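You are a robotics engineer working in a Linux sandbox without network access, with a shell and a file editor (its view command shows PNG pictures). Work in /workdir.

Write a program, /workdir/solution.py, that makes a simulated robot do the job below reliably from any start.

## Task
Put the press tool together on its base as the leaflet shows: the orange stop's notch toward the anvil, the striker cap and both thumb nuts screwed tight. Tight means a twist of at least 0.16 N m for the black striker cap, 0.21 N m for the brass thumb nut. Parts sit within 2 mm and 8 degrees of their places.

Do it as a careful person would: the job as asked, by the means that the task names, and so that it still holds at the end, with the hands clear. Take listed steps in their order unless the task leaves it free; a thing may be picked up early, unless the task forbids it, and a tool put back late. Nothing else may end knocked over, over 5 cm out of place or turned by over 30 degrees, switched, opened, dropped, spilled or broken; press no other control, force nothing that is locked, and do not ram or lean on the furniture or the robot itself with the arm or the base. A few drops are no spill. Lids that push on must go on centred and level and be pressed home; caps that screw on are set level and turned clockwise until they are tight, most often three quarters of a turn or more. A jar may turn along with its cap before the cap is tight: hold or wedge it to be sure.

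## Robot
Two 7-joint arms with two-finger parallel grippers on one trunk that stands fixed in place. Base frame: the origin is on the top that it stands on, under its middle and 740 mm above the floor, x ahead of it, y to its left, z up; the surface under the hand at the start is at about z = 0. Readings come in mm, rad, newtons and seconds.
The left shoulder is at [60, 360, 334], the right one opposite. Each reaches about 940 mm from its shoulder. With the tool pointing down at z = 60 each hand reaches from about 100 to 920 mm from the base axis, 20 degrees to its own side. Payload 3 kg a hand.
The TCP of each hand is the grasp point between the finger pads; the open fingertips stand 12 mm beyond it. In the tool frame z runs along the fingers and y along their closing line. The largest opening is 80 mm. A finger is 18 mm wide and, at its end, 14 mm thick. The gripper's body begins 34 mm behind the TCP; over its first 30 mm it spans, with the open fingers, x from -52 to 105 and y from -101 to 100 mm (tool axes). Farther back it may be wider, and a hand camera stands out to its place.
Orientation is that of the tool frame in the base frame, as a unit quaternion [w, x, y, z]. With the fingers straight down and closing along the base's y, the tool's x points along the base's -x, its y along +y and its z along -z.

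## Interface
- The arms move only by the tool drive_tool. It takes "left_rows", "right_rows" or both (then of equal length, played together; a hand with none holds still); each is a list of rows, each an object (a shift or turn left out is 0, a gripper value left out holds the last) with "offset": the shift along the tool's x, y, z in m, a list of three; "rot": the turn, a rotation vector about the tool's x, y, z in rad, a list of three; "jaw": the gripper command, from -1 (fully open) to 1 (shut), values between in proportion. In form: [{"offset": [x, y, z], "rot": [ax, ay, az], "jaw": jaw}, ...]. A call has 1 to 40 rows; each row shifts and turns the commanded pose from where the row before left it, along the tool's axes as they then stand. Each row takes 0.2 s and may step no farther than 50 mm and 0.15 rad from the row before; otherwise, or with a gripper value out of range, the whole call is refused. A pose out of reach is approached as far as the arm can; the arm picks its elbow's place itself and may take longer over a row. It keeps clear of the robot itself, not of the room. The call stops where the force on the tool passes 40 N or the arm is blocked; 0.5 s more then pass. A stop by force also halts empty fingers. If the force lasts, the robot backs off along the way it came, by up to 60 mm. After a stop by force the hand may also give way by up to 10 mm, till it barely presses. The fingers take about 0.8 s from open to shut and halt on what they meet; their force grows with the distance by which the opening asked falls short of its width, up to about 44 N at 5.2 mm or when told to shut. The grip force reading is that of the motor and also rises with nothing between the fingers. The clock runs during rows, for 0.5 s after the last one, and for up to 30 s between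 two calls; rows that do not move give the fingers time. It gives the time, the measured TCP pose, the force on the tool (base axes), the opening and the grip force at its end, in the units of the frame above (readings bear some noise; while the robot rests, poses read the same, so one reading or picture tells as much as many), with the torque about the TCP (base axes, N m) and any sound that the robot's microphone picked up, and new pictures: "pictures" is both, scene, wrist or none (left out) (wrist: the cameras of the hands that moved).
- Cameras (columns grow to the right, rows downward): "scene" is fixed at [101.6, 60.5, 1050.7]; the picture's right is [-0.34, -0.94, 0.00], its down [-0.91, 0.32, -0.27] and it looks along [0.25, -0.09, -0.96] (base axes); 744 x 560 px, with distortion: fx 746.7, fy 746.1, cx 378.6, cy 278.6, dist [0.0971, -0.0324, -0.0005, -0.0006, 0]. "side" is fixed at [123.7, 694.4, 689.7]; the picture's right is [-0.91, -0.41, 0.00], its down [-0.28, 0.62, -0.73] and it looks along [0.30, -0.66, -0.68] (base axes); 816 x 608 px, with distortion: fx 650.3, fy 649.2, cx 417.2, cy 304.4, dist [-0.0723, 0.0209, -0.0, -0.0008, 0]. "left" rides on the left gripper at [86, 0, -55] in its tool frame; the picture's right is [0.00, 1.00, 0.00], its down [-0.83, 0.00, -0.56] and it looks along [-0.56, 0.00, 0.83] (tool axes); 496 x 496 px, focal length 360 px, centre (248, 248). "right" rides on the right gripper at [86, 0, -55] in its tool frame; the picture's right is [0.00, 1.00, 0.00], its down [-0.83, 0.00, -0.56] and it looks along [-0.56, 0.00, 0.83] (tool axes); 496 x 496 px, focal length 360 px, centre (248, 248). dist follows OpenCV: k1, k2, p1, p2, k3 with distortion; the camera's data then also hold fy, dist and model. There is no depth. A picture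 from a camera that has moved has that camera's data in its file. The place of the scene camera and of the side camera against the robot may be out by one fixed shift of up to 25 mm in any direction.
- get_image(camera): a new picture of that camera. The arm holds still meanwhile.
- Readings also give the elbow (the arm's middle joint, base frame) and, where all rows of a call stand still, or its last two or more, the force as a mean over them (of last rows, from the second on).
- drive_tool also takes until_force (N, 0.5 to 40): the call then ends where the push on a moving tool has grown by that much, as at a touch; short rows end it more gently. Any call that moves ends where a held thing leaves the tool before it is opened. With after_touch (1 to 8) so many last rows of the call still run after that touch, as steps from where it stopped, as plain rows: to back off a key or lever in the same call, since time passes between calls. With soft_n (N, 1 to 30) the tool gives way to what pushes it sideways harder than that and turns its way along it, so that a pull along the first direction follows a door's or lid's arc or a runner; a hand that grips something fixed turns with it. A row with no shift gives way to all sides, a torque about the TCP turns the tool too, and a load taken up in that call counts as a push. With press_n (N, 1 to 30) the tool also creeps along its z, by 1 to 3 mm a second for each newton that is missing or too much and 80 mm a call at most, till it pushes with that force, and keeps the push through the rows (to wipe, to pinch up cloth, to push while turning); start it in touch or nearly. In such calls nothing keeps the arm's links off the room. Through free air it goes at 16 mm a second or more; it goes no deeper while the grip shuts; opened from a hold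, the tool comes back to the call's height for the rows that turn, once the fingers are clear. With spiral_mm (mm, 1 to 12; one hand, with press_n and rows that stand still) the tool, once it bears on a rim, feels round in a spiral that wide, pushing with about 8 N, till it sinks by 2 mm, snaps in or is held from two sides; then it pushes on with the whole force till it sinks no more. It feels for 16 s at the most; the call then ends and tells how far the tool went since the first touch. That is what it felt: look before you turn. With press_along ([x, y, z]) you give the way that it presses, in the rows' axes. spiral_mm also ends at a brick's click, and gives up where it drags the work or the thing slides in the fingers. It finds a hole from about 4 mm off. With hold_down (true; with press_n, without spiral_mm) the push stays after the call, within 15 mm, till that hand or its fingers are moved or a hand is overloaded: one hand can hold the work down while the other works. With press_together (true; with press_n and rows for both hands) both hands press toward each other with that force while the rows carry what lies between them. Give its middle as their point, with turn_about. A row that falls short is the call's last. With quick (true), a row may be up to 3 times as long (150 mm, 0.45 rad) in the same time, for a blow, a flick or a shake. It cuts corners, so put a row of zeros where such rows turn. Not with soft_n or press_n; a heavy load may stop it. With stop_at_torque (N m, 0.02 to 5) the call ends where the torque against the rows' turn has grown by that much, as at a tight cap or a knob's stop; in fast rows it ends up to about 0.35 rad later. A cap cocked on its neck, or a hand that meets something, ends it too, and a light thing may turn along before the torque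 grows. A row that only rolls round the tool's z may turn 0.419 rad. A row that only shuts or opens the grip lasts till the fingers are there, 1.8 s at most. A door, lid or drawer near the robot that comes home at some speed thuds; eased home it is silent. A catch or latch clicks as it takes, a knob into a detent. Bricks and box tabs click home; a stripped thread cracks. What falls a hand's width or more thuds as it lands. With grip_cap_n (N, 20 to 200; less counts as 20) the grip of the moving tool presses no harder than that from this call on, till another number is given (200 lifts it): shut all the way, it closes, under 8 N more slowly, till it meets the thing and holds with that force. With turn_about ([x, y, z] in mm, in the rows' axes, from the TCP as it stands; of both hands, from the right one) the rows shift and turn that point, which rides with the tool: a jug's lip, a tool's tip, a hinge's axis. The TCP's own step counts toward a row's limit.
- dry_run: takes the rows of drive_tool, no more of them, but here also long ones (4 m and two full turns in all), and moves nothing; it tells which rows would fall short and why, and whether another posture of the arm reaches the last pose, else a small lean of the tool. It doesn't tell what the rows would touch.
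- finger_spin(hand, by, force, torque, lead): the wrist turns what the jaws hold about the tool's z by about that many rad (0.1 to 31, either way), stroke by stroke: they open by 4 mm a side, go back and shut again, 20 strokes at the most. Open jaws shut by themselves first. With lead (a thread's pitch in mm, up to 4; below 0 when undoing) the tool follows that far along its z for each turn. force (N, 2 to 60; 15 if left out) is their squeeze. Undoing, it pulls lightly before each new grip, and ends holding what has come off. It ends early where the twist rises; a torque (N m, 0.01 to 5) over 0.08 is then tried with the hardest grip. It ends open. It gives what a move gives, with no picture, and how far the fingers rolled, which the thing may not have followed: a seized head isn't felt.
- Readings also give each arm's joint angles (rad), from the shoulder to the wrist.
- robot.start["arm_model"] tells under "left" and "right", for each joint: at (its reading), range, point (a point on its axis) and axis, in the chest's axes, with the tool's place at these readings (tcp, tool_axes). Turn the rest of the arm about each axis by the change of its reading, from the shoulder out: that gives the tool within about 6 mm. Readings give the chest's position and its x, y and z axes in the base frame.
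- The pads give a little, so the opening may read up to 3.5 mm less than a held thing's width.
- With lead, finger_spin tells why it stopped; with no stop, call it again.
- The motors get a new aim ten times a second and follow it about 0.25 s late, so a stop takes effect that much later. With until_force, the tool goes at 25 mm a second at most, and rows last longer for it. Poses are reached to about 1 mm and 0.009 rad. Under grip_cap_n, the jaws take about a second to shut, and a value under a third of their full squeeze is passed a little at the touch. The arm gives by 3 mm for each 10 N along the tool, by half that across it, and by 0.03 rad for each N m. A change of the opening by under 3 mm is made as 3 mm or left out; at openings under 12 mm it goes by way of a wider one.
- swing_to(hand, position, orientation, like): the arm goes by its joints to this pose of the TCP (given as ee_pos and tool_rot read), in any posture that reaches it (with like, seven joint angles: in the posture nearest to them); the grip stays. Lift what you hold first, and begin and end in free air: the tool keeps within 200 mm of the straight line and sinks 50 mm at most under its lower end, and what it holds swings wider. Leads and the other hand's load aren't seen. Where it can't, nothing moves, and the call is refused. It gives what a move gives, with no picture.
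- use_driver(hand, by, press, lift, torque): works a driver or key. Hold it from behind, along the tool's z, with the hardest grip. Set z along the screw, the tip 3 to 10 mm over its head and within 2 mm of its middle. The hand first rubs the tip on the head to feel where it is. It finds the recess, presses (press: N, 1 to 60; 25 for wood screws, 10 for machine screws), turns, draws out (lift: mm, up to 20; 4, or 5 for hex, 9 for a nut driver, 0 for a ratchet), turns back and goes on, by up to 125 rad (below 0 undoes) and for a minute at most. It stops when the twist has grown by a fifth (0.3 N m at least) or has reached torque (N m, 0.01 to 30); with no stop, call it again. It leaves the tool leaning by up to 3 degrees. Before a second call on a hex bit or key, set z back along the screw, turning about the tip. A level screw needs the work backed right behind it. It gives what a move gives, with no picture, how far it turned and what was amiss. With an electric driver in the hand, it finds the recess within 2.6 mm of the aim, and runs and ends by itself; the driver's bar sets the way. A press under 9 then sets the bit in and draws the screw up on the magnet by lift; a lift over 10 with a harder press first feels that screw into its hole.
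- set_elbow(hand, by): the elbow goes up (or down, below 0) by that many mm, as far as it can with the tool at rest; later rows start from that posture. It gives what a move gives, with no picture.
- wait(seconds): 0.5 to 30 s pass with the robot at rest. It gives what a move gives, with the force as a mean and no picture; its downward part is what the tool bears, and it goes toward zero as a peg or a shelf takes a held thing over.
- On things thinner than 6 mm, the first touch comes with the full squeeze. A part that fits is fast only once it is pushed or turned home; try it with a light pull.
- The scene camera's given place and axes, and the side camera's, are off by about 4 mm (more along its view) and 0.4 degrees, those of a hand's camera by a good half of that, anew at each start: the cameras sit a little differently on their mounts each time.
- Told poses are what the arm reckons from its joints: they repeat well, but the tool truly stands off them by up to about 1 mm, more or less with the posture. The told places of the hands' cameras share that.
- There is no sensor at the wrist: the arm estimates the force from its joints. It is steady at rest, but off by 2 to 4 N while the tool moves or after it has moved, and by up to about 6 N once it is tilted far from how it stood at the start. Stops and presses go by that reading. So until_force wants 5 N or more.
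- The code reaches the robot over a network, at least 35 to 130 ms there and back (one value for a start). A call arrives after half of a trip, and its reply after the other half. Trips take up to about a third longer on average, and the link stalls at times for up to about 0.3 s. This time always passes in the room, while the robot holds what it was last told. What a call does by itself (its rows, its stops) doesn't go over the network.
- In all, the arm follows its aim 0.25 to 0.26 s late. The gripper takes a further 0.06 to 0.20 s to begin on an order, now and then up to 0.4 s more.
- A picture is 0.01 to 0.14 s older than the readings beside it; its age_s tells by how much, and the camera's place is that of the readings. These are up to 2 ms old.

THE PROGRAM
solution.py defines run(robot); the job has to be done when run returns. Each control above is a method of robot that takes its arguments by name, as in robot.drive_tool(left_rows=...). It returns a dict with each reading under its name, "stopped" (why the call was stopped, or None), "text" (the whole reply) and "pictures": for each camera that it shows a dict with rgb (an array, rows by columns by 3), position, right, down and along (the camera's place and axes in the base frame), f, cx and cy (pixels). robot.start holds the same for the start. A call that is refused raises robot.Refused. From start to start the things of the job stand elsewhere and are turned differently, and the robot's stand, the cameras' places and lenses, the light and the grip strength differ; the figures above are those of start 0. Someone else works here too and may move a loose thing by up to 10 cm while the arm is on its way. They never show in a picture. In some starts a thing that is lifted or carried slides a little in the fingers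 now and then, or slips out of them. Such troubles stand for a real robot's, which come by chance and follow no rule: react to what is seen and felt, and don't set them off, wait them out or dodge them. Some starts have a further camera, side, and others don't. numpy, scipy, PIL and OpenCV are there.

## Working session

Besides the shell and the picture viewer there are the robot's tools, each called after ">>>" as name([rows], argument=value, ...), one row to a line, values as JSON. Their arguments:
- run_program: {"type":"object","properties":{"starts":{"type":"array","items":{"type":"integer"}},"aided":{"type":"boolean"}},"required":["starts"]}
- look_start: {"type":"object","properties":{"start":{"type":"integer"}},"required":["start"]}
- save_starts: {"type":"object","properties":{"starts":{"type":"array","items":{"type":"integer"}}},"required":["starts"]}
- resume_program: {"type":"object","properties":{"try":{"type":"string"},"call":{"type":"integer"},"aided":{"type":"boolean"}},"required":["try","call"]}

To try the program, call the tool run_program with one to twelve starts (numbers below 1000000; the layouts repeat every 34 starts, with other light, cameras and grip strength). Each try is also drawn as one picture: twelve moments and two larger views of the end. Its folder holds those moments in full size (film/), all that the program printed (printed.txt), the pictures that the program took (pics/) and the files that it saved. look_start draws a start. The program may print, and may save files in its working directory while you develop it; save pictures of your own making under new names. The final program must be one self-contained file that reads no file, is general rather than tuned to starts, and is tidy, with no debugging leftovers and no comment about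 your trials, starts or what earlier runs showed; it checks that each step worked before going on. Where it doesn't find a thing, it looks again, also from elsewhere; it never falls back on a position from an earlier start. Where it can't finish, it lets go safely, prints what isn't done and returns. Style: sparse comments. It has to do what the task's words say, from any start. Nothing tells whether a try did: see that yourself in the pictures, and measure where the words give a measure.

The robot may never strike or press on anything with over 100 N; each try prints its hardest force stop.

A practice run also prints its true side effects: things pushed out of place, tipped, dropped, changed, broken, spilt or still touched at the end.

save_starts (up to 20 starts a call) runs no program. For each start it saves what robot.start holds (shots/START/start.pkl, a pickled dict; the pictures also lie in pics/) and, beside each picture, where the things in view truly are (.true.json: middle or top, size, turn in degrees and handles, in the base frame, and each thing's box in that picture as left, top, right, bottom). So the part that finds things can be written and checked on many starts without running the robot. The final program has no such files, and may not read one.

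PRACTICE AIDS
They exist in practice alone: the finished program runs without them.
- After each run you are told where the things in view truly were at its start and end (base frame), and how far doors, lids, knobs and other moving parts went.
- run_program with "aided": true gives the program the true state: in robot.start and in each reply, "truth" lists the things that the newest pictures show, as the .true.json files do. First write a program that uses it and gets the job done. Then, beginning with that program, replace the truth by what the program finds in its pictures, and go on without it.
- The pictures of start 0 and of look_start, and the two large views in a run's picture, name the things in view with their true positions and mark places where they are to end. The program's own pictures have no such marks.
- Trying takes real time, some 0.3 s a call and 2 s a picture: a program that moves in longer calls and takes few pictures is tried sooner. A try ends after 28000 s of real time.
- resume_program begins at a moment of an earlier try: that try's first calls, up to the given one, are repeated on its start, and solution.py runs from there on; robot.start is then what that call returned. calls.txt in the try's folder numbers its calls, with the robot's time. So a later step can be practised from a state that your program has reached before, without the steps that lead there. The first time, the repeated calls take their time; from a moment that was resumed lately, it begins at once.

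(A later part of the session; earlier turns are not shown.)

```bash
cd /workdir; cat src/60_carry.py; cat src/70_job.py
```

```text
# ---------------------------------------------------------------- grips and seats

class Grip:
    """A way to hold a part: the tool's pose in the part's frame, the fingertips reaching down to `floor`."""

    def __init__(self, width, floor, lean=0.0, yaw=0.0, along=0.0, cost=0.0, askew=0.0):
        height = floor + 12 * np.cos(lean) + 9 * abs(np.sin(lean))
        back = 4.0 * (lean > 0.8)
        self.tool = Pose(rot=rot_x(askew)) @ flat_pose(along, 0, height, yaw) @ Pose((back, 0, 0), TOOL_DOWN @ rot_y(lean))
        self.width, self.askew = width, askew
        self.cost = cost + (1.0 + 1.5 * abs(lean) if lean else 0) + 6 * abs(askew)


def leaning(width, floor, **how):
    """A grip at each lean that keeps the hand off the table."""
    grips = [Grip(width, floor, lean, **how) for lean in (0.0, 0.35, -0.3, 0.6, -0.45, 0.85, -0.56, 0.95, -0.7, 1.1)]
    return [grip for grip in grips if (grip.tool(HAND_BODY[:, :3])[:, 2] - HAND_BODY[:, 3]).min() > 2.5]


LEANS = (0.0, 0.35, -0.3)
GRIPS = {
    "anvil": leaning(30, 12),
    "dowel": leaning(8, 18),
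    "stop": [grip for yaw in (np.pi / 2, -np.pi / 2) for grip in leaning(72, 2, yaw=yaw)]
    + [grip for yaw in (0, np.pi) for along in (24, -24) for grip in leaning(22, 2, yaw=yaw, along=along, cost=1.0)],
    "collar": leaning(26, 14),
    "stripper": [grip for along in (-2, 25, -25, 46, -46, 66, -66) for grip in leaning(36, 1, along=along, cost=abs(along) / 20)],
    "spring": leaning(26, 20),
    "plate": [grip for along in (0, 25, -25, 46, -46) for grip in leaning(46, 2, along=along, cost=abs(along) / 15)]
    + [grip for k in range(6) for grip in leaning(27.6, 15, yaw=k * np.pi / 6, cost=4.0)[:6]],
    "punch": leaning(20, 57),
    "cap": leaning(38, 5),
    "nut": leaning(32, 6),
}
# A plate that lies aslant leaves no room under its low side for a finger square to it.
ASKEW_GRIPS = [Grip(48, 1, lean, 0, along, abs(along) / 15, askew) for lean in LEANS[:3]
               for along in (0, 20, -20, 35, -35) for askew in (0.15, -0.15, 0.3, -0.3)]


def equivalents(kind, pose):
    """The poses in which a part looks the same as in this one."""
    count = 24 if SHAPES[kind].round else 1 if kind == "stop" else 2
    return [pose @ flat_pose(0, 0, 0, 2 * np.pi * k / count) for k in range(count)]


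class Load(Thing):
    """A part in the fingers; its pose is in the tool's frame."""

    def __init__(self, kind, pose, grip):
        super().__init__(kind, pose)
        self.grip = grip

    def as_planned(self):
        """The load as its grip would have it, unless it lies well off that."""
        planned = self.grip.tool.inverse()
        return Load(self.kind, planned, self.grip) if np.all(np.less(planned.apart(self.pose), (2.5, 0.05))) else self


class Seat:
    """Where a part belongs, in the base's frame.

    Its foot first meets the work at height `entry`; the fingers may let go `drops` above the seat.
    """

    def __init__(self, kind, x, y, z, entry, drops=(0,), torque=None):
        self.kind, self.pose, self.depth = kind, flat_pose(x, y, z), entry - z
        self.drops, self.torque = drops, torque
        self.part, self.tight = None, False


def leaflet_seats():
    sides = (-1, 1)
    return [
        Seat("anvil", 0, 0, 14, BASE_TOP, (0, 2)),
        *(Seat("dowel", s * DOWEL_X, DOWEL_Y, 14, BASE_TOP) for s in sides),
        Seat("stop", 0, DOWEL_Y - 2, BASE_TOP, 48, (0, 2)),
        *(Seat("collar", s * POST_X, 0, BASE_TOP, POST_TOP, (41, 47)) for s in sides),
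        Seat("stripper", 0, 0, 50, POST_TOP, (0, 10, 22, 34)),
        *(Seat("spring", s * POST_X, 0, 58, POST_TOP, (2, 8, 16)) for s in sides),
        Seat("plate", 0, 0, 90, POST_TOP),
        Seat("punch", 0, 0, 51.5, 110, (0, 4)),
        Seat("cap", 0, 0, 105, 119, (4,), 0.16),
        *(Seat("nut", s * POST_X, 0, 104, POST_TOP, (8.8,), 0.21) for s in sides),
    ]


HOVER = 18.0


def ways_in(tool, kind):
    """Extra costs and poses by which to come down to a tool pose."""
    yield 0.0, [tool.moved(25 * UP - 35 * tool.rot[:, 2]), tool.moved(25 * UP), tool]
    yield 1.0, [tool.moved(28 * UP), tool]
    if kind != "dowel":
        yield 2.0, [tool.moved(5 * UP - 45 * tool.rot[:, 2]), tool.moved(5 * UP), tool]


def plan_pick(rig, hand, part, grip, limit=np.inf):
    options = [Leg(extra + cost, poses, min(grip.width + spare, OPEN), pose)
               for spare, extra in ((22, 0.0), (9, 1.0)) for pose in equivalents(part.kind, part.pose)
               for cost, poses in ways_in(pose @ grip.tool, part.kind)]
    return best_leg(rig.planner(hand, skip=[part]), hand, options, limit)


def plan_place(rig, hand, load, base, seat, skip=()):
    """The leg that brings a load down to its seat; a plate first stops aside, where it doesn't hide the base."""
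    planner, gap, options = rig.planner(hand, skip), min(load.grip.width + 8, OPEN), []
    for drop, pose in itertools.product(seat.drops, equivalents(seat.kind, base.pose @ seat.pose)):
        tool, cost = pose @ load.pose.inverse(), 0.1 * (drop - seat.drops[0])
        poses = [tool.moved((seat.depth + HOVER) * UP), tool.moved(drop * UP)]
        sides = (1, -1) if seat.kind in ("stripper", "plate") else ()
        for aside in (poses[0].moved(105 * s * pose.rot[:, 1]) for s in sides):
            if planner.hand_gap(aside.pos[None], aside.rot[None], hand_balls(gap, load)) > 8:
                options.append(Leg(cost, [aside] + poses, gap, pose))
        options.append(Leg(cost + 2.0 * bool(sides), poses, gap, pose))
    return best_leg(planner, hand, options)


def plan_rest(rig, hand, load, spot, skip=()):
    """The leg that sets a load down upright on a spot of the table."""
    held = Pose(load.pose.pos, load.pose.rot @ rot_x(load.grip.askew / 2))
    options = [Leg(cost, poses, min(load.grip.width + 14, OPEN), pose)
               for pose in (flat_pose(*spot, 0, k * np.pi / 6) for k in range(12))
               for cost, poses in ways_in(pose.moved(25 * abs(load.grip.askew) * UP) @ held.inverse(), load.kind)]
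    return best_leg(rig.planner(hand, skip), hand, options)


def free_spots(room, radius, near, skip=()):
    """Spots of bare table with room for a part and the fingers, roomy ones near a place first."""
    spots = np.array([(x, y, 5.0) for x in range(200, 500, 25) for y in np.arange(room.right_wall + 130, 480, 25)])
    things = [t for t in room.things if t not in skip] + [arm_mount((60, y), 80.0) for y in (360, -360)]
    space = np.min([t.distance(spots) for t in things], axis=0) - radius
    merit = np.where(space > 22, np.minimum(space, 90) - 0.15 * np.linalg.norm(spots - near, axis=1), -np.inf)
    while merit.max() > -np.inf:
        spot = spots[merit.argmax()]
        merit[np.linalg.norm(spots - spot, axis=1) < 70] = -np.inf
        yield spot[:2]


def plan_turn(rig, part):
    """The leg that brings a hand down round a screwed part and turns it by one stroke, and that stroke."""
    upright, *leant = GRIPS[part.kind][:3]
    for grips, sweep in (([upright], 2.4), ([upright], 1.2), (leant, 1.2), ([upright] + leant, 0.6)):
        options = [Leg(cost, [(pose @ grip.tool).moved(height * UP), pose @ grip.tool, pose @ flat_pose(0, 0, 0, -sweep) @ grip.tool],
                       grip.width + 8)
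                   for grip in grips for pose in equivalents(part.kind, part.pose) for cost, height in ((0.0, 45), (1.0, 22))]
        legs = [best_leg(rig.planner(hand, [part]), hand, options) for hand in rig.hands]
        if any(legs):
            return min(filter(None, legs), key=lambda leg: leg.cost), sweep
    raise Trouble(f"no hand can turn the {part.kind}")


# ---------------------------------------------------------------- the job

THREAD_LEAD = 1.5 / (2 * np.pi)


class Job:
    """Brings the parts to their seats one by one, looking before and after each move."""

    def __init__(self, rig):
        self.rig, self.room = rig, rig.room
        self.seats = leaflet_seats()
        self.setbacks = collections.Counter()
        self.trail = []

    # ---- knowing where things are

    @property
    def base(self):
        return self.room.of("base")[0]

    def seated(self):
        return [seat.part for seat in self.seats if seat.part]

    def loose(self, *kinds):
        return [t for t in self.room.things if t.kind in kinds and t not in self.seated()]

    def unaccounted(self):
        wanted = collections.Counter(kind for group in STOCK[1:] for kind in group)
        wanted.subtract(t.kind for t in self.room.things + [hand.load for hand in self.rig.hands] if t)
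        return +wanted

    def view(self, picture, thing):
        """A picture in which all else near the thing only hides it."""
        near = [t for t in self.room.things if t is not thing and t.kind != "clutter" and t.distance(thing.middle) < 220]
        return picture.without(*near)

    def gone(self, pictures):
        """The loose things that the pictures fail to show where they were."""
        things = self.loose("block", *GRIPS)
        shares = [tint_shares(t.kind, t.pose, [self.view(p, t) for p in pictures if p.inside(p.project(t.middle))]) for t in things]
        return [t for t, (tinted, _, views) in zip(things, shares) if views > 0.6 and tinted < 0.2]

    def forget(self, *things):
        self.room.things = [t for t in self.room.things if t not in things]

    def look_over(self, pictures):
        self.forget(*self.gone(pictures))
        inventory(self.room, pictures, self.unaccounted())

    def take_stock(self):
        pictures = survey(self.rig)
        inventory(self.room, pictures, self.unaccounted() + collections.Counter(leaflet=2))
        for leaflet in self.room.of("leaflet"):
            leaflet.doubt = 12.0
            self.room.things.append(leaflet_stand(leaflet))
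        self.room.things += clutter(self.room, pictures)
        for shift in (110, -110):
            if set(self.unaccounted()) - {"rack"}:
                self.search(sweep(self.rig, shift))
        if not self.room.of("base"):
            raise Trouble("the base was not found")
        self.base.doubt = 1.0
        for plate in self.loose("plate", "stripper"):
            self.inspect(plate)

    def inspect(self, plate):
        """Looks at a plate from two sides, as one view hardly tells how high and how level it lies."""
        pictures = [self.view(p, plate) for turn in (1.0, -1.0) for p in self.rig.look_at(plate.middle, 290, plate.pose.yaw + turn * np.pi / 2)]
        seen = pictures and plate_sighting(plate.kind, plate.pose, pictures, 8.0)
        if seen and seen.score > 0.35:
            plate.pose, plate.doubt = seen.pose, 2.0

    def search(self, pictures):
        """Looks for what is missing, also where only clutter was made out."""
        boxes = self.room.of("clutter")
        self.forget(*boxes)
        self.look_over(pictures)
        self.room.things += [box for box in boxes if all(box.distance(t.middle) > 0 for t in self.loose(*GRIPS))]

    def find_near(self, spot):
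        """Looks for what is missing round the spot where it was last."""
        for distance, bearing in ((330, None), (400, 2.1), (400, -2.1)):
            self.search(self.rig.look_at(spot * (1, 1, 0), distance, bearing))
            if not set(self.unaccounted()) - {"rack"}:
                break

    def find_base(self, picture):
        """Refits the base, and with it all that is seated; False if it isn't where it was."""
        seen = Sighting("base", self.base.pose, [self.view(picture, self.base)], 5.0, on_table(self.base.shape, 3.0))
        if seen.fit.share > 0.45:
            self.move_base(seen.pose)
        return seen.fit.share > 0.45

    def move_base(self, pose):
        for part in self.seated():
            part.pose = pose @ self.base.pose.inverse() @ part.pose
        self.base.pose, self.base.doubt = pose, 1.0

    def relocate_base(self):
        mine = [self.base] + self.seated()
        for bearing in (None, 2.1, -2.1):
            pictures = [p.without(*(t for t in self.room.things if t not in mine))
                        for p in self.rig.look_at(self.base.pose.pos, 420, bearing)]
            tries = []
            for guess in candidates("base", pictures, self.base.pose.pos[:2] - 130, self.base.pose.pos[:2] + 130, 3):
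                for pose in (guess, guess @ flat_pose(0, 0, 0, np.pi)):
                    stack = [Thing(seat.kind, pose @ seat.pose) for seat in self.seats if seat.part]
                    tries += [Sighting("base", pose, [p.without(*stack)], 12.0) for p in pictures]
            best = max(tries, key=lambda t: t.score, default=None)
            if best and best.score > 0.4:
                return self.move_base(best.pose)
        raise Trouble("the base was not found again")

    def find_part(self, picture, part, closely=False):
        """Refits a loose part; False if it isn't there."""
        pictures = [self.view(picture, part)]
        if closely:
            free = freedoms(2 * np.eye(3), 0.03 * np.eye(3)) if part.pose.tilt > 0.02 else None
            seen = Sighting(part.kind, part.pose, pictures, 2.5, free)
        elif part.kind in ("plate", "stripper"):
            seen = plate_sighting(part.kind, part.pose, pictures, 8.0)
        else:
            seen = Sighting(part.kind, part.pose, pictures, 4.0 if part.kind == "dowel" else 7.0)
        if seen.score > 0.25:
            part.pose, part.doubt = seen.pose, 1.0
        return seen.score > 0.25

    def find_load(self, hand, picture):
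        self.check_hold(hand)
        seen = held_sighting(hand.load, picture)
        if seen.fit.share > 0.45:
            hand.load.pose = picture.tool.inverse() @ seen.pose
        return seen.fit.share > 0.45

    def height_over_seat(self, pictures, seat, expected):
        """How far over its seat the part is seen, trying the expected height first; None if it isn't seen."""
        pictures = [self.view(p, seat.part) for p in pictures]
        home = self.base.pose @ seat.pose
        free = freedoms(np.diag([0.7, 0.7, 2.0]), [] if seat.part.shape.round else 0.02 * np.eye(3))
        tries = [Sighting(seat.kind, home.moved(middle * UP), pictures, spread, free, [UP])
                 for middle, spread in ((expected, 2.0), (seat.depth / 2, seat.depth / 2 + 3))]
        best = tries[1] if tries[1].fit.share > tries[0].fit.share + 0.1 else tries[0]
        return (best.pose.pos - home.pos)[2] if best.fit.share > 0.35 and best.tinted > 0.3 else None

    # ---- picking and setting down

    def holder(self):
        return next((hand for hand in self.rig.hands if hand.load), None)

    def check_hold(self, hand):
        if not hand.holds(hand.load.grip.width):
            raise Trouble(f"the {hand.load.kind} is not in the fingers")

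    def best_pick(self, part, grips, onward, first=False):
        """The cheapest leg and grip for a part after which `onward(hand, load)` finds a leg too."""
        best, limit = None, np.inf
        options = [(grip.cost + 2.5 * self.setbacks[hand, grip], hand, grip) for grip in grips for hand in self.rig.hands]
        for cost, hand, grip in sorted(options, key=lambda o: o[0] + np.linalg.norm(o[1].arm.shoulder - part.pose.pos) / 1e4):
            pick = cost + 2.5 < limit and plan_pick(self.rig, hand, part, grip, limit - cost - 1)
            later = pick and onward(hand, Load(part.kind, grip.tool.inverse(), grip))
            if later and cost + pick.cost + later.cost < limit:
                best, limit = (pick, grip, later), 0 if first else cost + pick.cost + later.cost
        return best

    def direct_pick(self, part, seat):
        return self.best_pick(part, GRIPS[part.kind], lambda hand, load: plan_place(self.rig, hand, load, self.base, seat, [part]))

    def rest_leg(self, hand, load, skip=()):
        """A leg to a free spot from which the part can go on to its seat."""
        seat = next(seat for seat in self.seats if seat.kind == load.kind and not seat.part)
        spare = None
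        for spot in itertools.islice(free_spots(self.room, load.shape.radius, self.base.pose.pos, skip), 8):
            leg = plan_rest(self.rig, hand, load, spot, skip)
            if leg:
                spare, things = spare or leg, self.room.things
                self.forget(*skip)
                onward = self.direct_pick(Thing(load.kind, leg.part), seat)
                self.room.things = things
                if onward:
                    return leg
        return spare

    def pick(self, part, leg, grip, later):
        """Takes a part up, unless a look shows that the plan no longer fits."""
        hand, planned = leg.hand, part.pose
        self.setbacks[hand, grip] += 1
        hand.set_jaws(leg.gap)
        self.rig.go(hand, leg.q, [later.q])
        picture = hand.picture()
        there = self.find_part(picture, part)
        shifted = [] if self.setbacks[part.kind, "shifted"] > 1 else self.gone([picture])
        if there and not shifted and np.all(np.less(planned.apart(part.pose), (7, 0.1))):
            poses = [part.pose @ planned.inverse() @ pose for pose in leg.poses]
            hand.must_move(*poses[:-1])
            stopped = hand.move(poses[-1], until_force=12)
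            there = self.find_part(hand.picture(), part, closely=True)
            if there and not stopped:
                self.grasp(hand, part, grip, part.pose @ planned.inverse() @ leg.part)
            hand.move(*poses[-2::-1])
            if stopped:
                raise Trouble(f"the fingers did not get round the {part.kind}: {stopped}")
        self.setbacks[hand, grip] -= 1
        if hand.load:
            self.check_hold(hand)
        elif shifted or not there:
            self.setbacks[part.kind, "shifted"] += 1
            self.forget(part, *shifted)
            self.find_near(part.pose.pos)

    def grasp(self, hand, part, grip, pose):
        hand.settle(pose @ grip.tool)
        held = grip.tool.inverse()
        off = hand.pose.inverse()(pose.pos) - held.pos
        hand.set_jaws(0)
        hand.load = Load(part.kind, held.moved(off * (1, 0, 1)), grip)
        self.forget(part)
        self.trail = [pose.pos]

    def release(self, hand, gap):
        part = Thing(hand.load.kind, hand.pose @ hand.load.pose, 1.0)
        hand.set_jaws(gap)
        hand.load = None
        self.room.things.append(part)
        return part

    def put_down(self, hand):
        leg = self.rest_leg(hand, hand.load)
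        if not leg:
            raise Trouble(f"there is no place to put the {hand.load.kind} down")
        self.rig.go(hand, leg.q)
        self.trail.append(leg.part.pos)
        hand.must_move(*leg.poses[:-1])
        self.check_hold(hand)
        hand.move(leg.poses[-1], leg.poses[-1].moved(-(2 + 25 * abs(hand.load.grip.askew)) * UP), until_force=7)
        self.release(hand, leg.gap).pose = leg.part
        hand.move(*leg.poses[-2::-1])

    def set_aside(self, part):
        """Moves a part to a free spot; False if no hand can take it."""
        grips = GRIPS[part.kind] + (ASKEW_GRIPS if part.kind == "plate" and part.pose.tilt > 0.1 else [])
        plan = self.best_pick(part, grips, lambda hand, load: self.rest_leg(hand, load, [part]), first=True)
        if plan:
            self.pick(part, *plan)
            if self.holder():
                self.put_down(self.holder())
        return bool(plan)

    def fetch(self, seat):
        """Takes up a part for the seat, or does what brings that nearer."""
        parts = sorted(self.loose(seat.kind), key=lambda t: np.linalg.norm(t.pose.pos - self.base.pose(seat.pose.pos)))
        if not parts:
            return self.find_lost(seat.kind)
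        for part in parts:
            ring = part.pose(0.7 * part.shape.solids[0].outline(6.0)[0] + part.shape.height * UP)
            above = np.concatenate([ring + height * UP for height in (4, 12, 20)])
            cover = [t for t in self.loose("plate", "stripper") if t is not part and t.distance(above).min() < -t.doubt]
            if cover and self.set_aside(cover[0]):
                return
            plan = self.direct_pick(part, seat)
            if plan:
                return self.pick(part, *plan)
        neighbours = [t for t in self.loose(*GRIPS) if t not in parts and t.distance(parts[0].middle) < 110]
        if not any(map(self.set_aside, parts + sorted(neighbours, key=lambda t: t.distance(parts[0].middle)))):
            self.forget(*parts)
            self.find_near(parts[0].pose.pos)
            raise Trouble(f"no hand can take the {seat.kind}")

    def find_lost(self, kind):
        for spot in self.trail:
            if not self.loose(kind):
                self.search(self.rig.look_at(spot * (1, 1, 0), 400))
        for shift in (0, 110):
            if not self.loose(kind):
                self.search(sweep(self.rig, shift))
        if not self.loose(kind):
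            raise Hopeless(f"the {kind} was not found")

    # ---- assembling

    def deliver(self, hand, seat):
        """Brings the held part over its seat and lets it in."""
        load, planned = hand.load, self.base.pose
        leg = self.setbacks[load] < 2 and load.kind == seat.kind and not load.grip.askew and plan_place(self.rig, hand, load.as_planned(), self.base, seat)
        if not leg:
            return self.put_down(hand)
        self.setbacks[load] += 1
        self.trail.append(leg.part.pos)
        drop = (leg.poses[-1] @ load.as_planned().pose).pos[2] - leg.part.pos[2]
        self.setbacks[hand, load.grip] += 1
        self.rig.go(hand, leg.q)
        self.setbacks[hand, load.grip] -= 1
        picture = hand.picture()
        self.find_load(hand, picture)
        if not self.find_base(picture.without(Thing(load.kind, picture.tool @ load.pose))):
            return self.relocate_base()
        tool = self.base.pose @ planned.inverse() @ leg.part @ load.pose.inverse()
        hover, mouth = (tool.moved((seat.depth + height) * UP) for height in (HOVER, 4))
        hand.must_move(hover, mouth)
        aimed = load.pose
        self.find_load(hand, hand.picture())
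        if np.any(np.greater(aimed.apart(load.pose), (2.5, 0.06))):
            hand.must_move(hover)
            raise Trouble(f"the {load.kind} slid in the fingers")
        hand.settle(mouth, aimed.pos)
        self.check_hold(hand)
        if not self.insert(hand, tool.moved(drop * UP), to_touch=seat.torque or drop < 0.5):
            hand.move(Pose(hand.aim.pos * (1, 1, 0) + hover.pos[2] * UP, hand.aim.rot))
            raise Trouble(f"the {seat.kind} did not go in")
        self.check_hold(hand)
        seat.part = self.release(hand, leg.gap)
        rest = drop if seat.torque else 0.0
        seat.part.pose = (self.base.pose @ seat.pose).moved(rest * UP)
        hand.move(hand.aim.moved(8 * UP), hover)
        self.confirm(hand, seat, rest)

    def insert(self, hand, goal, to_touch):
        """Lowers the load to a tool pose, feeling round for the hole if it catches on the way."""
        for attempt in range(4):
            left = hand.pose.pos[2] - goal.pos[2]
            hand.shift(-(left + 2.0 * to_touch) * UP, until_force=10)
            self.check_hold(hand)
            if hand.pose.pos[2] - goal.pos[2] < 2.5:
                return True
            before = hand.pose.pos[2]
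            hand.drive([{}] * 3, press_n=12, spiral_mm=3, press_along=(-hand.pose.rot[2]).tolist())
            if hand.pose.pos[2] - goal.pos[2] < 2.5:
                return True
            if before - hand.pose.pos[2] < 1.5:
                break
        return False

    def confirm(self, hand, seat, rest):
        picture = hand.picture()
        self.find_base(picture)
        height = self.height_over_seat([picture], seat, rest)

    def tighten(self, seat):
        """Turns a cap or nut clockwise, stroke by stroke, until it bears more than the twist asked for."""
        leg, sweep = plan_turn(self.rig, seat.part)
        hand, planned, width = leg.hand, self.base.pose, GRIPS[seat.kind][0].width
        hand.set_jaws(leg.gap)
        self.rig.go(hand, leg.q)
        if not self.find_base(hand.picture()):
            return self.relocate_base()
        hover, tool, _ = (self.base.pose @ planned.inverse() @ pose for pose in leg.poses)
        hand.must_move(hover, tool.moved(18 * UP))
        hand.must_move(tool, until_force=12)
        hand.settle(tool)
        rise, tight = (seat.part.pose.pos - self.base.pose(seat.pose.pos))[2], False
        for _ in range(int(60 / sweep)):
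            hand.set_jaws(0)
            if not hand.holds(width):
                break
            start, feed = hand.aim, min(rise, THREAD_LEAD * sweep)
            met = hand.turn(sweep, feed, stop_at_torque=0.25)
            rise -= feed
            tight = met and self.bears(hand, start, seat.torque + 0.15, leg.gap)
            hand.set_jaws(leg.gap)
            if tight:
                break
            hand.turn_back(start.moved(-feed * UP))
        hand.shift((hover.pos - tool.pos)[2] * UP)
        seat.part.pose = (self.base.pose @ seat.pose).moved(rise * UP)
        picture = hand.picture()
        self.find_base(picture)
        height = self.height_over_seat([picture], seat, 0.0)
        seat.tight = tight
        if not tight:
            raise Trouble(f"the {seat.kind} did not come tight")

    def bears(self, hand, start, torque, gap):
        """Whether the part, gripped anew and turned on by small steps, comes to bear this twist."""
        hand.set_jaws(gap)
        hand.turn_back(Pose(hand.aim.pos, start.rot))
        hand.turn(0.06, 0)
        idle = hand.read("torque")[2]
        hand.set_jaws(0)
        for _ in range(14):
            hand.turn(0.04, 0)
            if hand.read("torque")[2] - idle > torque:
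                return True
        return False

    def recover(self):
        """Gets the hands out of a step that went wrong, and looks for what slipped from them."""
        self.rig.call("wait", seconds=1.0)
        for hand in self.rig.hands:
            lost = hand.load and not hand.holds(hand.load.grip.width)
            if lost:
                self.trail.insert(0, hand.pose.pos)
                hand.load = None
            if hand.pose.pos[2] < 150:
                hand.shift(45 * UP, until_force=20)
            if lost:
                hand.set_jaws(OPEN)
                for bearing in (0, 2.1, -2.1):
                    self.rig.look_at(self.trail[0] * (1, 1, 0), 380, bearing)

    def fill(self, seat):
        for _ in range(16):
            try:
                if seat.part and (seat.tight or not seat.torque):
                    return
                if seat.part:
                    self.tighten(seat)
                elif self.holder():
                    self.deliver(self.holder(), seat)
                else:
                    self.fetch(seat)
            except Trouble as trouble:
                print(f"{trouble}; trying again")
                self.recover()
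        raise Hopeless(f"the {seat.kind} could not be put in its place")

    def finish(self):
        """Leaves both hands empty and clear of the work."""
        for hand in self.rig.hands:
            try:
                if hand.load:
                    self.put_down(hand)
                if hand.pose.pos[2] < 400:
                    any(self.rig.swing(hand, q) for q in PARKED)
            except Trouble as trouble:
                print(trouble)


def run(robot):
    job = Job(Rig(robot))
    try:
        job.take_stock()
        for seat in job.seats:
            job.fill(seat)
    except (Trouble, Hopeless) as reason:
        print(f"Giving up: {reason}")
    job.finish()
    undone = [seat.kind for seat in job.seats if not seat.part or seat.torque and not seat.tight]
    print("Not done: " + ", ".join(undone) if undone else "The press tool is together.")
```

```bash
cd /workdir; cat dev/log.py; grep -h "REFUSED" runs/015_*/log.txt | cut -c1-420 | head -50
```

```text
# ---- development logging
import pickle as _pk, time as _tm, os as _os, sys as _sys, traceback as _tb
_LOG = open('log.txt', 'w', buffering=1)
np.set_printoptions(precision=1, suppress=True, linewidth=200)
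def log(*a): print(*a, file=_LOG)
_KIND={'press tool base':'base','brass anvil':'anvil','steel dowel':'dowel','orange back stop':'stop','black stop collar':'collar','blue die spring':'spring','silver stripper plate':'stripper','red top plate':'plate','steel punch':'punch','black striker cap':'cap','brass thumb nut':'nut','wooden pin block':'block','wooden plate rest':'rack','press tool leaflet':'leaflet'}
class Spy:
    truth = None
    def __init__(s, robot):
        s._r = robot; s.start = robot.start; s.Refused = robot.Refused; s.n = 0; s.last = robot.start; s.job = None
        _os.makedirs('rec', exist_ok=True)
    def __getattr__(s, name):
        f = getattr(s._r, name)
        def g(**kw):
            s.n += 1
            try: r = f(**kw)
            except s.Refused as e:
                log(f'  #{s.n} REFUSED', name, e, np.array(kw.get('position', 0)), np.round(kw.get('like', 0), 2).tolist()); raise
            if name == 'get_image':
                Spy.truth = r.get('truth')
                c = kw['camera']
                p = dict(r['pictures'][c]); p['rgb'] = cv2.imencode('.png', p['rgb'])[1]
                state = s.job and {'things': [(t.kind, t.pose.pos, t.pose.rot) for t in s.job.room.things], 'loads': {h.name: (h.load.kind, h.load.pose.pos, h.load.pose.rot) for h in s.job.rig.hands if h.load}}
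                _pk.dump((c, p, dict({k: v for k, v in s.last.items() if k not in ('pictures', 'text', 'truth', 'arm_model')}, state=state), r.get('truth')), open(f'rec/{s.n:04d}_{c}.pkl', 'wb'))
                log(f'  #{s.n} pic {c}')
            else:
                s.last = r
                h = kw.get('hand') or ('left' if 'left_rows' in kw else 'right')
                o = {k: (round(v, 2) if isinstance(v, float) else v) for k, v in kw.items() if k not in ('hand', 'left_rows', 'right_rows', 'position', 'orientation', 'like', 'press_along')}
                extra = (r['stopped'] or '').split('): ')[-1][:60]
                heard = [l for l in r.get('text', '').split('\n') if 'sound' in l or 'micro' in l or 'hear' in l]
                log(f"  #{s.n} t{r['time']} {name[:5]} {h[0]}", np.array(r[h + '_ee_pos']), 'F', np.array(r[h + '_ft_force']), 'Tz', r[h + '_torque'][2], 'gap', r[h + '_finger_gap'], r[h + '_grip_force'], o or '', extra or '', heard or '')
            return r
        return g
def _vs_truth(kind, middle):
    T = [t for t in Spy.truth or [] if _KIND.get(t['name']) == kind]
    if not T: return ''
    t = min(T, key=lambda t: np.linalg.norm(middle - t['centre']))
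    return f"err {middle - t['centre']} true tilt {t.get('tilt')}"
def _show(x):
    if isinstance(x, Sighting): return f'<{x.kind} {x.middle} tilt {np.degrees(x.pose.tilt):.0f} s{x.score:.2f} sh{x.fit.share:.2f} n{x.fit.count} t{x.tinted:.2f} c{x.crowded:.2f} {_vs_truth(x.kind, x.middle)}>'
    if isinstance(x, Thing): return f'<{x.kind} {x.pose.pos}>'
    if isinstance(x, Seat): return f'seat:{x.kind}'
    if isinstance(x, Hand): return x.name
    if isinstance(x, Leg): return f'leg({x.hand.name} {x.cost:.1f} gap {x.gap})'
    if isinstance(x, Grip): return f'grip({x.width} {x.cost:.1f} askew {x.askew})'
    if isinstance(x, (list, tuple)): return '[' + ' '.join(filter(None, map(_show, x))) + ']'
    if isinstance(x, (Picture, Pose)): return ''
    return f'{x:.2f}' if isinstance(x, float) else str(x)
_DEPTH = [0]
_SEEN = []
def _wrap(cls, name, before=True, seen=False):
    f = getattr(cls, name)
    def g(self, *a, **k):
        if before: log('>', name, *map(_show, a))
        t = _tm.process_time(); del _SEEN[:]
        r = f(self, *a, **k)
        if not before: log('<', name, '->', _show(r), *(map(_show, sorted(_SEEN, key=lambda s: -s.score)[:2]) if seen else ()), '%.1fs' % (_tm.process_time() - t))
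        return r
    setattr(cls, name, g)
for _n in ('recover', 'pick', 'put_down', 'set_aside', 'deliver', 'tighten', 'find_near', 'find_lost', 'relocate_base', 'finish'): _wrap(Job, _n)
for _n in ('find_base', 'find_part', 'find_load', 'height_over_seat', 'inspect'): _wrap(Job, _n, False, True)
_hs = held_sighting
def held_sighting(load, picture):
    r = _hs(load, picture); T = [t for t in Spy.truth or [] if _KIND.get(t['name']) == load.kind]
    if T:
        t = min(T, key=lambda t: np.linalg.norm(picture.tool.pos - t['centre'])); c = picture.tool.inverse()(t['centre'])
        log('< HELD', load.kind, 'true-grasp', c - load.grip.tool.inverse()(load.shape.height / 2 * UP), 'tilt', t.get('tilt'), 'seen-true', picture.tool.inverse()(r.middle) - c, 'tilt %.0f sh %.2f' % (np.degrees(r.pose.tilt), r.fit.share))
    del _SEEN[:]
    return r
for _n in ('direct_pick', 'insert', 'bears'): _wrap(Job, _n, False)
_si = Sighting.__init__
def _si2(self, *a, **k): _si(self, *a, **k); _SEEN.append(self)
Sighting.__init__ = _si2
_inv = inventory
def inventory(room, pictures, wanted):
    old = list(room.things); w = dict(wanted); t = _tm.process_time(); _inv(room, pictures, wanted); del _SEEN[:]
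    log('< inventory', w if len(w) < 8 else '', 'missing', dict(+wanted), room.right_wall, room.back_wall, '%.1fs' % (_tm.process_time() - t))
    for t in room.things:
        if t not in old: log('    ', _show(t))
_clutter = clutter
def clutter(room, pictures):
    r = _clutter(room, pictures); log('< clutter', [(t.pose.pos[:2].round().tolist(), t.shape.solids[0].half[:2].round().tolist()) for t in r]); return r
_gone = Job.gone
def _gone2(self, pictures):
    r = _gone(self, pictures)
    if r: log('< GONE', _show(r))
    return r
Job.gone = _gone2
_ji = Job.__init__
def _ji2(self, rig): _ji(self, rig); rig.robot.job = self
Job.__init__ = _ji2
_print = print
def print(*a, **k):
    if not k: _print('!!', *a, file=_LOG)
    if k or 'trying' not in str(a[0]): _print(*a, **k)
_run = run
def run(robot):
    try: _run(Spy(robot))
    except Exception:
        log('!! CRASH', _tb.format_exc()); raise
    log('cpu', _tm.process_time())
_route = Planner.route
def _route2(self, start, goal, balls, rng):
    t = _tm.process_time(); r = _route(self, start, goal, balls, rng)
    if r is None:
        q = np.array([start, goal]); pl, ro = self.arm.frames(q)
        log('< NO ROUTE', start.round(2).tolist(), goal.round(2).tolist(), pl[:, 6].round().tolist(), 'arm', self.arm_gap(q), 'hand', self.hand_gap(pl[:, 6], ro[:, 6], balls), '%.1fs' % (_tm.process_time() - t))
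    return r
Planner.route = _route2
  #49 REFUSED swing_to it found no way there; nothing moved [ 350.9 -444.6  118. ] [0.36, 0.24, -0.74, 2.49, -2.79, -0.5, 0.26]
  #50 REFUSED swing_to it found no way there; nothing moved [ 350.9 -444.6  118. ] [0.36, 0.24, -0.74, 2.49, -2.79, -0.5, 0.26]
  #51 REFUSED swing_to it found no way there; nothing moved [ 350.9 -444.6  118. ] [0.36, 0.24, -0.74, 2.49, -2.79, -0.5, 0.26]
  #52 REFUSED swing_to it found no way there; nothing moved [ 348.4 -429.7  135.1] [0.11, 0.13, -0.51, 2.53, -2.79, -0.5, 0.13]
  #55 REFUSED swing_to it found no way there; nothing moved [ 479.1 -428.6  148.3] [0.1, 0.11, -0.54, 2.59, -1.84, -0.21, -0.16]
  #56 REFUSED swing_to it found no way there; nothing moved [ 479.1 -428.6  148.3] [0.1, 0.11, -0.54, 2.59, -1.84, -0.21, -0.16]
  #57 REFUSED swing_to it found no way there; nothing moved [ 479.1 -428.6  148.3] [0.1, 0.11, -0.54, 2.59, -1.84, -0.21, -0.16]
  #58 REFUSED swing_to it found no way there; nothing moved [ 479.1 -428.6  148.3] [0.1, 0.11, -0.54, 2.59, -1.84, -0.21, -0.16]
  #356 REFUSED swing_to it found no way there; nothing moved [ 351.4 -447.5  171. ] [0.79, -1.2, -1.33, 2.9, -1.25, 1.27, -2.96]
  #357 REFUSED swing_to it found no way there; nothing moved [ 351.4 -447.5  171. ] [0.79, -1.2, -1.33, 2.9, -1.25, 1.27, -2.96]
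  #358 REFUSED swing_to it found no way there; nothing moved [ 351.4 -447.5  171. ] [0.79, -1.2, -1.33, 2.9, -1.25, 1.27, -2.96]
  #359 REFUSED swing_to it found no way there; nothing moved [ 351.4 -447.5  171. ] [0.79, -1.2, -1.33, 2.9, -1.25, 1.27, -2.96]
  #362 REFUSED swing_to it found no way there; nothing moved [ 351.4 -447.5  171. ] [0.79, -1.2, -1.33, 2.9, -1.25, 1.27, -2.96]
  #363 REFUSED swing_to it found no way there; nothing moved [ 351.4 -447.5  171. ] [0.79, -1.2, -1.33, 2.9, -1.25, 1.27, -2.96]
  #364 REFUSED swing_to it found no way there; nothing moved [ 351.4 -447.5  171. ] [0.79, -1.2, -1.33, 2.9, -1.25, 1.27, -2.96]
  #365 REFUSED swing_to it found no way there; nothing moved [ 351.4 -447.5  171. ] [0.79, -1.2, -1.33, 2.9, -1.25, 1.27, -2.96]
  #368 REFUSED swing_to it found no way there; nothing moved [ 351.4 -447.5  171. ] [0.79, -1.2, -1.33, 2.9, -1.25, 1.27, -2.96]
  #369 REFUSED swing_to it found no way there; nothing moved [ 351.4 -447.5  171. ] [0.79, -1.2, -1.33, 2.9, -1.25, 1.27, -2.96]
  #370 REFUSED swing_to it found no way there; nothing moved [ 351.4 -447.5  171. ] [0.79, -1.2, -1.33, 2.9, -1.25, 1.27, -2.96]
  #371 REFUSED swing_to it found no way there; nothing moved [ 351.4 -447.5  171. ] [0.79, -1.2, -1.33, 2.9, -1.25, 1.27, -2.96]
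  #374 REFUSED swing_to it found no way there; nothing moved [ 351.4 -447.5  171. ] [0.79, -1.2, -1.33, 2.9, -1.25, 1.27, -2.96]
  #375 REFUSED swing_to it found no way there; nothing moved [ 351.4 -447.5  171. ] [0.79, -1.2, -1.33, 2.9, -1.25, 1.27, -2.96]
  #376 REFUSED swing_to it found no way there; nothing moved [ 351.4 -447.5  171. ] [0.79, -1.2, -1.33, 2.9, -1.25, 1.27, -2.96]
  #377 REFUSED swing_to it found no way there; nothing moved [ 351.4 -447.5  171. ] [0.79, -1.2, -1.33, 2.9, -1.25, 1.27, -2.96]
  #380 REFUSED swing_to it found no way there; nothing moved [ 351.4 -447.5  171. ] [0.79, -1.2, -1.33, 2.9, -1.25, 1.27, -2.96]
  #381 REFUSED swing_to it found no way there; nothing moved [ 351.4 -447.5  171. ] [0.79, -1.2, -1.33, 2.9, -1.25, 1.27, -2.96]
  #382 REFUSED swing_to it found no way there; nothing moved [ 351.4 -447.5  171. ] [0.79, -1.2, -1.33, 2.9, -1.25, 1.27, -2.96]
  #383 REFUSED swing_to it found no way there; nothing moved [ 351.4 -447.5  171. ] [0.79, -1.2, -1.33, 2.9, -1.25, 1.27, -2.96]
  #386 REFUSED swing_to it found no way there; nothing moved [ 351.4 -447.5  171. ] [0.79, -1.2, -1.33, 2.9, -1.25, 1.27, -2.96]
  #387 REFUSED swing_to it found no way there; nothing moved [ 351.4 -447.5  171. ] [0.79, -1.2, -1.33, 2.9, -1.25, 1.27, -2.96]
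  #388 REFUSED swing_to it found no way there; nothing moved [ 351.4 -447.5  171. ] [0.79, -1.2, -1.33, 2.9, -1.25, 1.27, -2.96]
  #389 REFUSED swing_to it found no way there; nothing moved [ 351.4 -447.5  171. ] [0.79, -1.2, -1.33, 2.9, -1.25, 1.27, -2.96]
  #392 REFUSED swing_to it found no way there; nothing moved [ 351.4 -447.5  171. ] [0.79, -1.2, -1.33, 2.9, -1.25, 1.27, -2.96]
  #393 REFUSED swing_to it found no way there; nothing moved [ 351.4 -447.5  171. ] [0.79, -1.2, -1.33, 2.9, -1.25, 1.27, -2.96]
  #394 REFUSED swing_to it found no way there; nothing moved [ 351.4 -447.5  171. ] [0.79, -1.2, -1.33, 2.9, -1.25, 1.27, -2.96]
  #395 REFUSED swing_to it found no way there; nothing moved [ 351.4 -447.5  171. ] [0.79, -1.2, -1.33, 2.9, -1.25, 1.27, -2.96]
  #398 REFUSED swing_to it found no way there; nothing moved [ 351.4 -447.5  171. ] [0.79, -1.2, -1.33, 2.9, -1.25, 1.27, -2.96]
  #399 REFUSED swing_to it found no way there; nothing moved [ 351.4 -447.5  171. ] [0.79, -1.2, -1.33, 2.9, -1.25, 1.27, -2.96]
  #400 REFUSED swing_to it found no way there; nothing moved [ 351.4 -447.5  171. ] [0.79, -1.2, -1.33, 2.9, -1.25, 1.27, -2.96]
  #401 REFUSED swing_to it found no way there; nothing moved [ 351.4 -447.5  171. ] [0.79, -1.2, -1.33, 2.9, -1.25, 1.27, -2.96]
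  #404 REFUSED swing_to it found no way there; nothing moved [ 351.4 -447.5  171. ] [0.79, -1.2, -1.33, 2.9, -1.25, 1.27, -2.96]
  #405 REFUSED swing_to it found no way there; nothing moved [ 351.4 -447.5  171. ] [0.79, -1.2, -1.33, 2.9, -1.25, 1.27, -2.96]
  #406 REFUSED swing_to it found no way there; nothing moved [ 351.4 -447.5  171. ] [0.79, -1.2, -1.33, 2.9, -1.25, 1.27, -2.96]
  #407 REFUSED swing_to it found no way there; nothing moved [ 351.4 -447.5  171. ] [0.79, -1.2, -1.33, 2.9, -1.25, 1.27, -2.96]
  #410 REFUSED swing_to it found no way there; nothing moved [ 351.4 -447.5  171. ] [0.79, -1.2, -1.33, 2.9, -1.25, 1.27, -2.96]
  #411 REFUSED swing_to it found no way there; nothing moved [ 351.4 -447.5  171. ] [0.79, -1.2, -1.33, 2.9, -1.25, 1.27, -2.96]
  #412 REFUSED swing_to it found no way there; nothing moved [ 351.4 -447.5  171. ] [0.79, -1.2, -1.33, 2.9, -1.25, 1.27, -2.96]
  #413 REFUSED swing_to it found no way there; nothing moved [ 351.4 -447.5  171. ] [0.79, -1.2, -1.33, 2.9, -1.25, 1.27, -2.96]
  #416 REFUSED swing_to it found no way there; nothing moved [ 351.4 -447.5  171. ] [0.79, -1.2, -1.33, 2.9, -1.25, 1.27, -2.96]
  #417 REFUSED swing_to it found no way there; nothing moved [ 351.4 -447.5  171. ] [0.79, -1.2, -1.33, 2.9, -1.25, 1.27, -2.96]
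```

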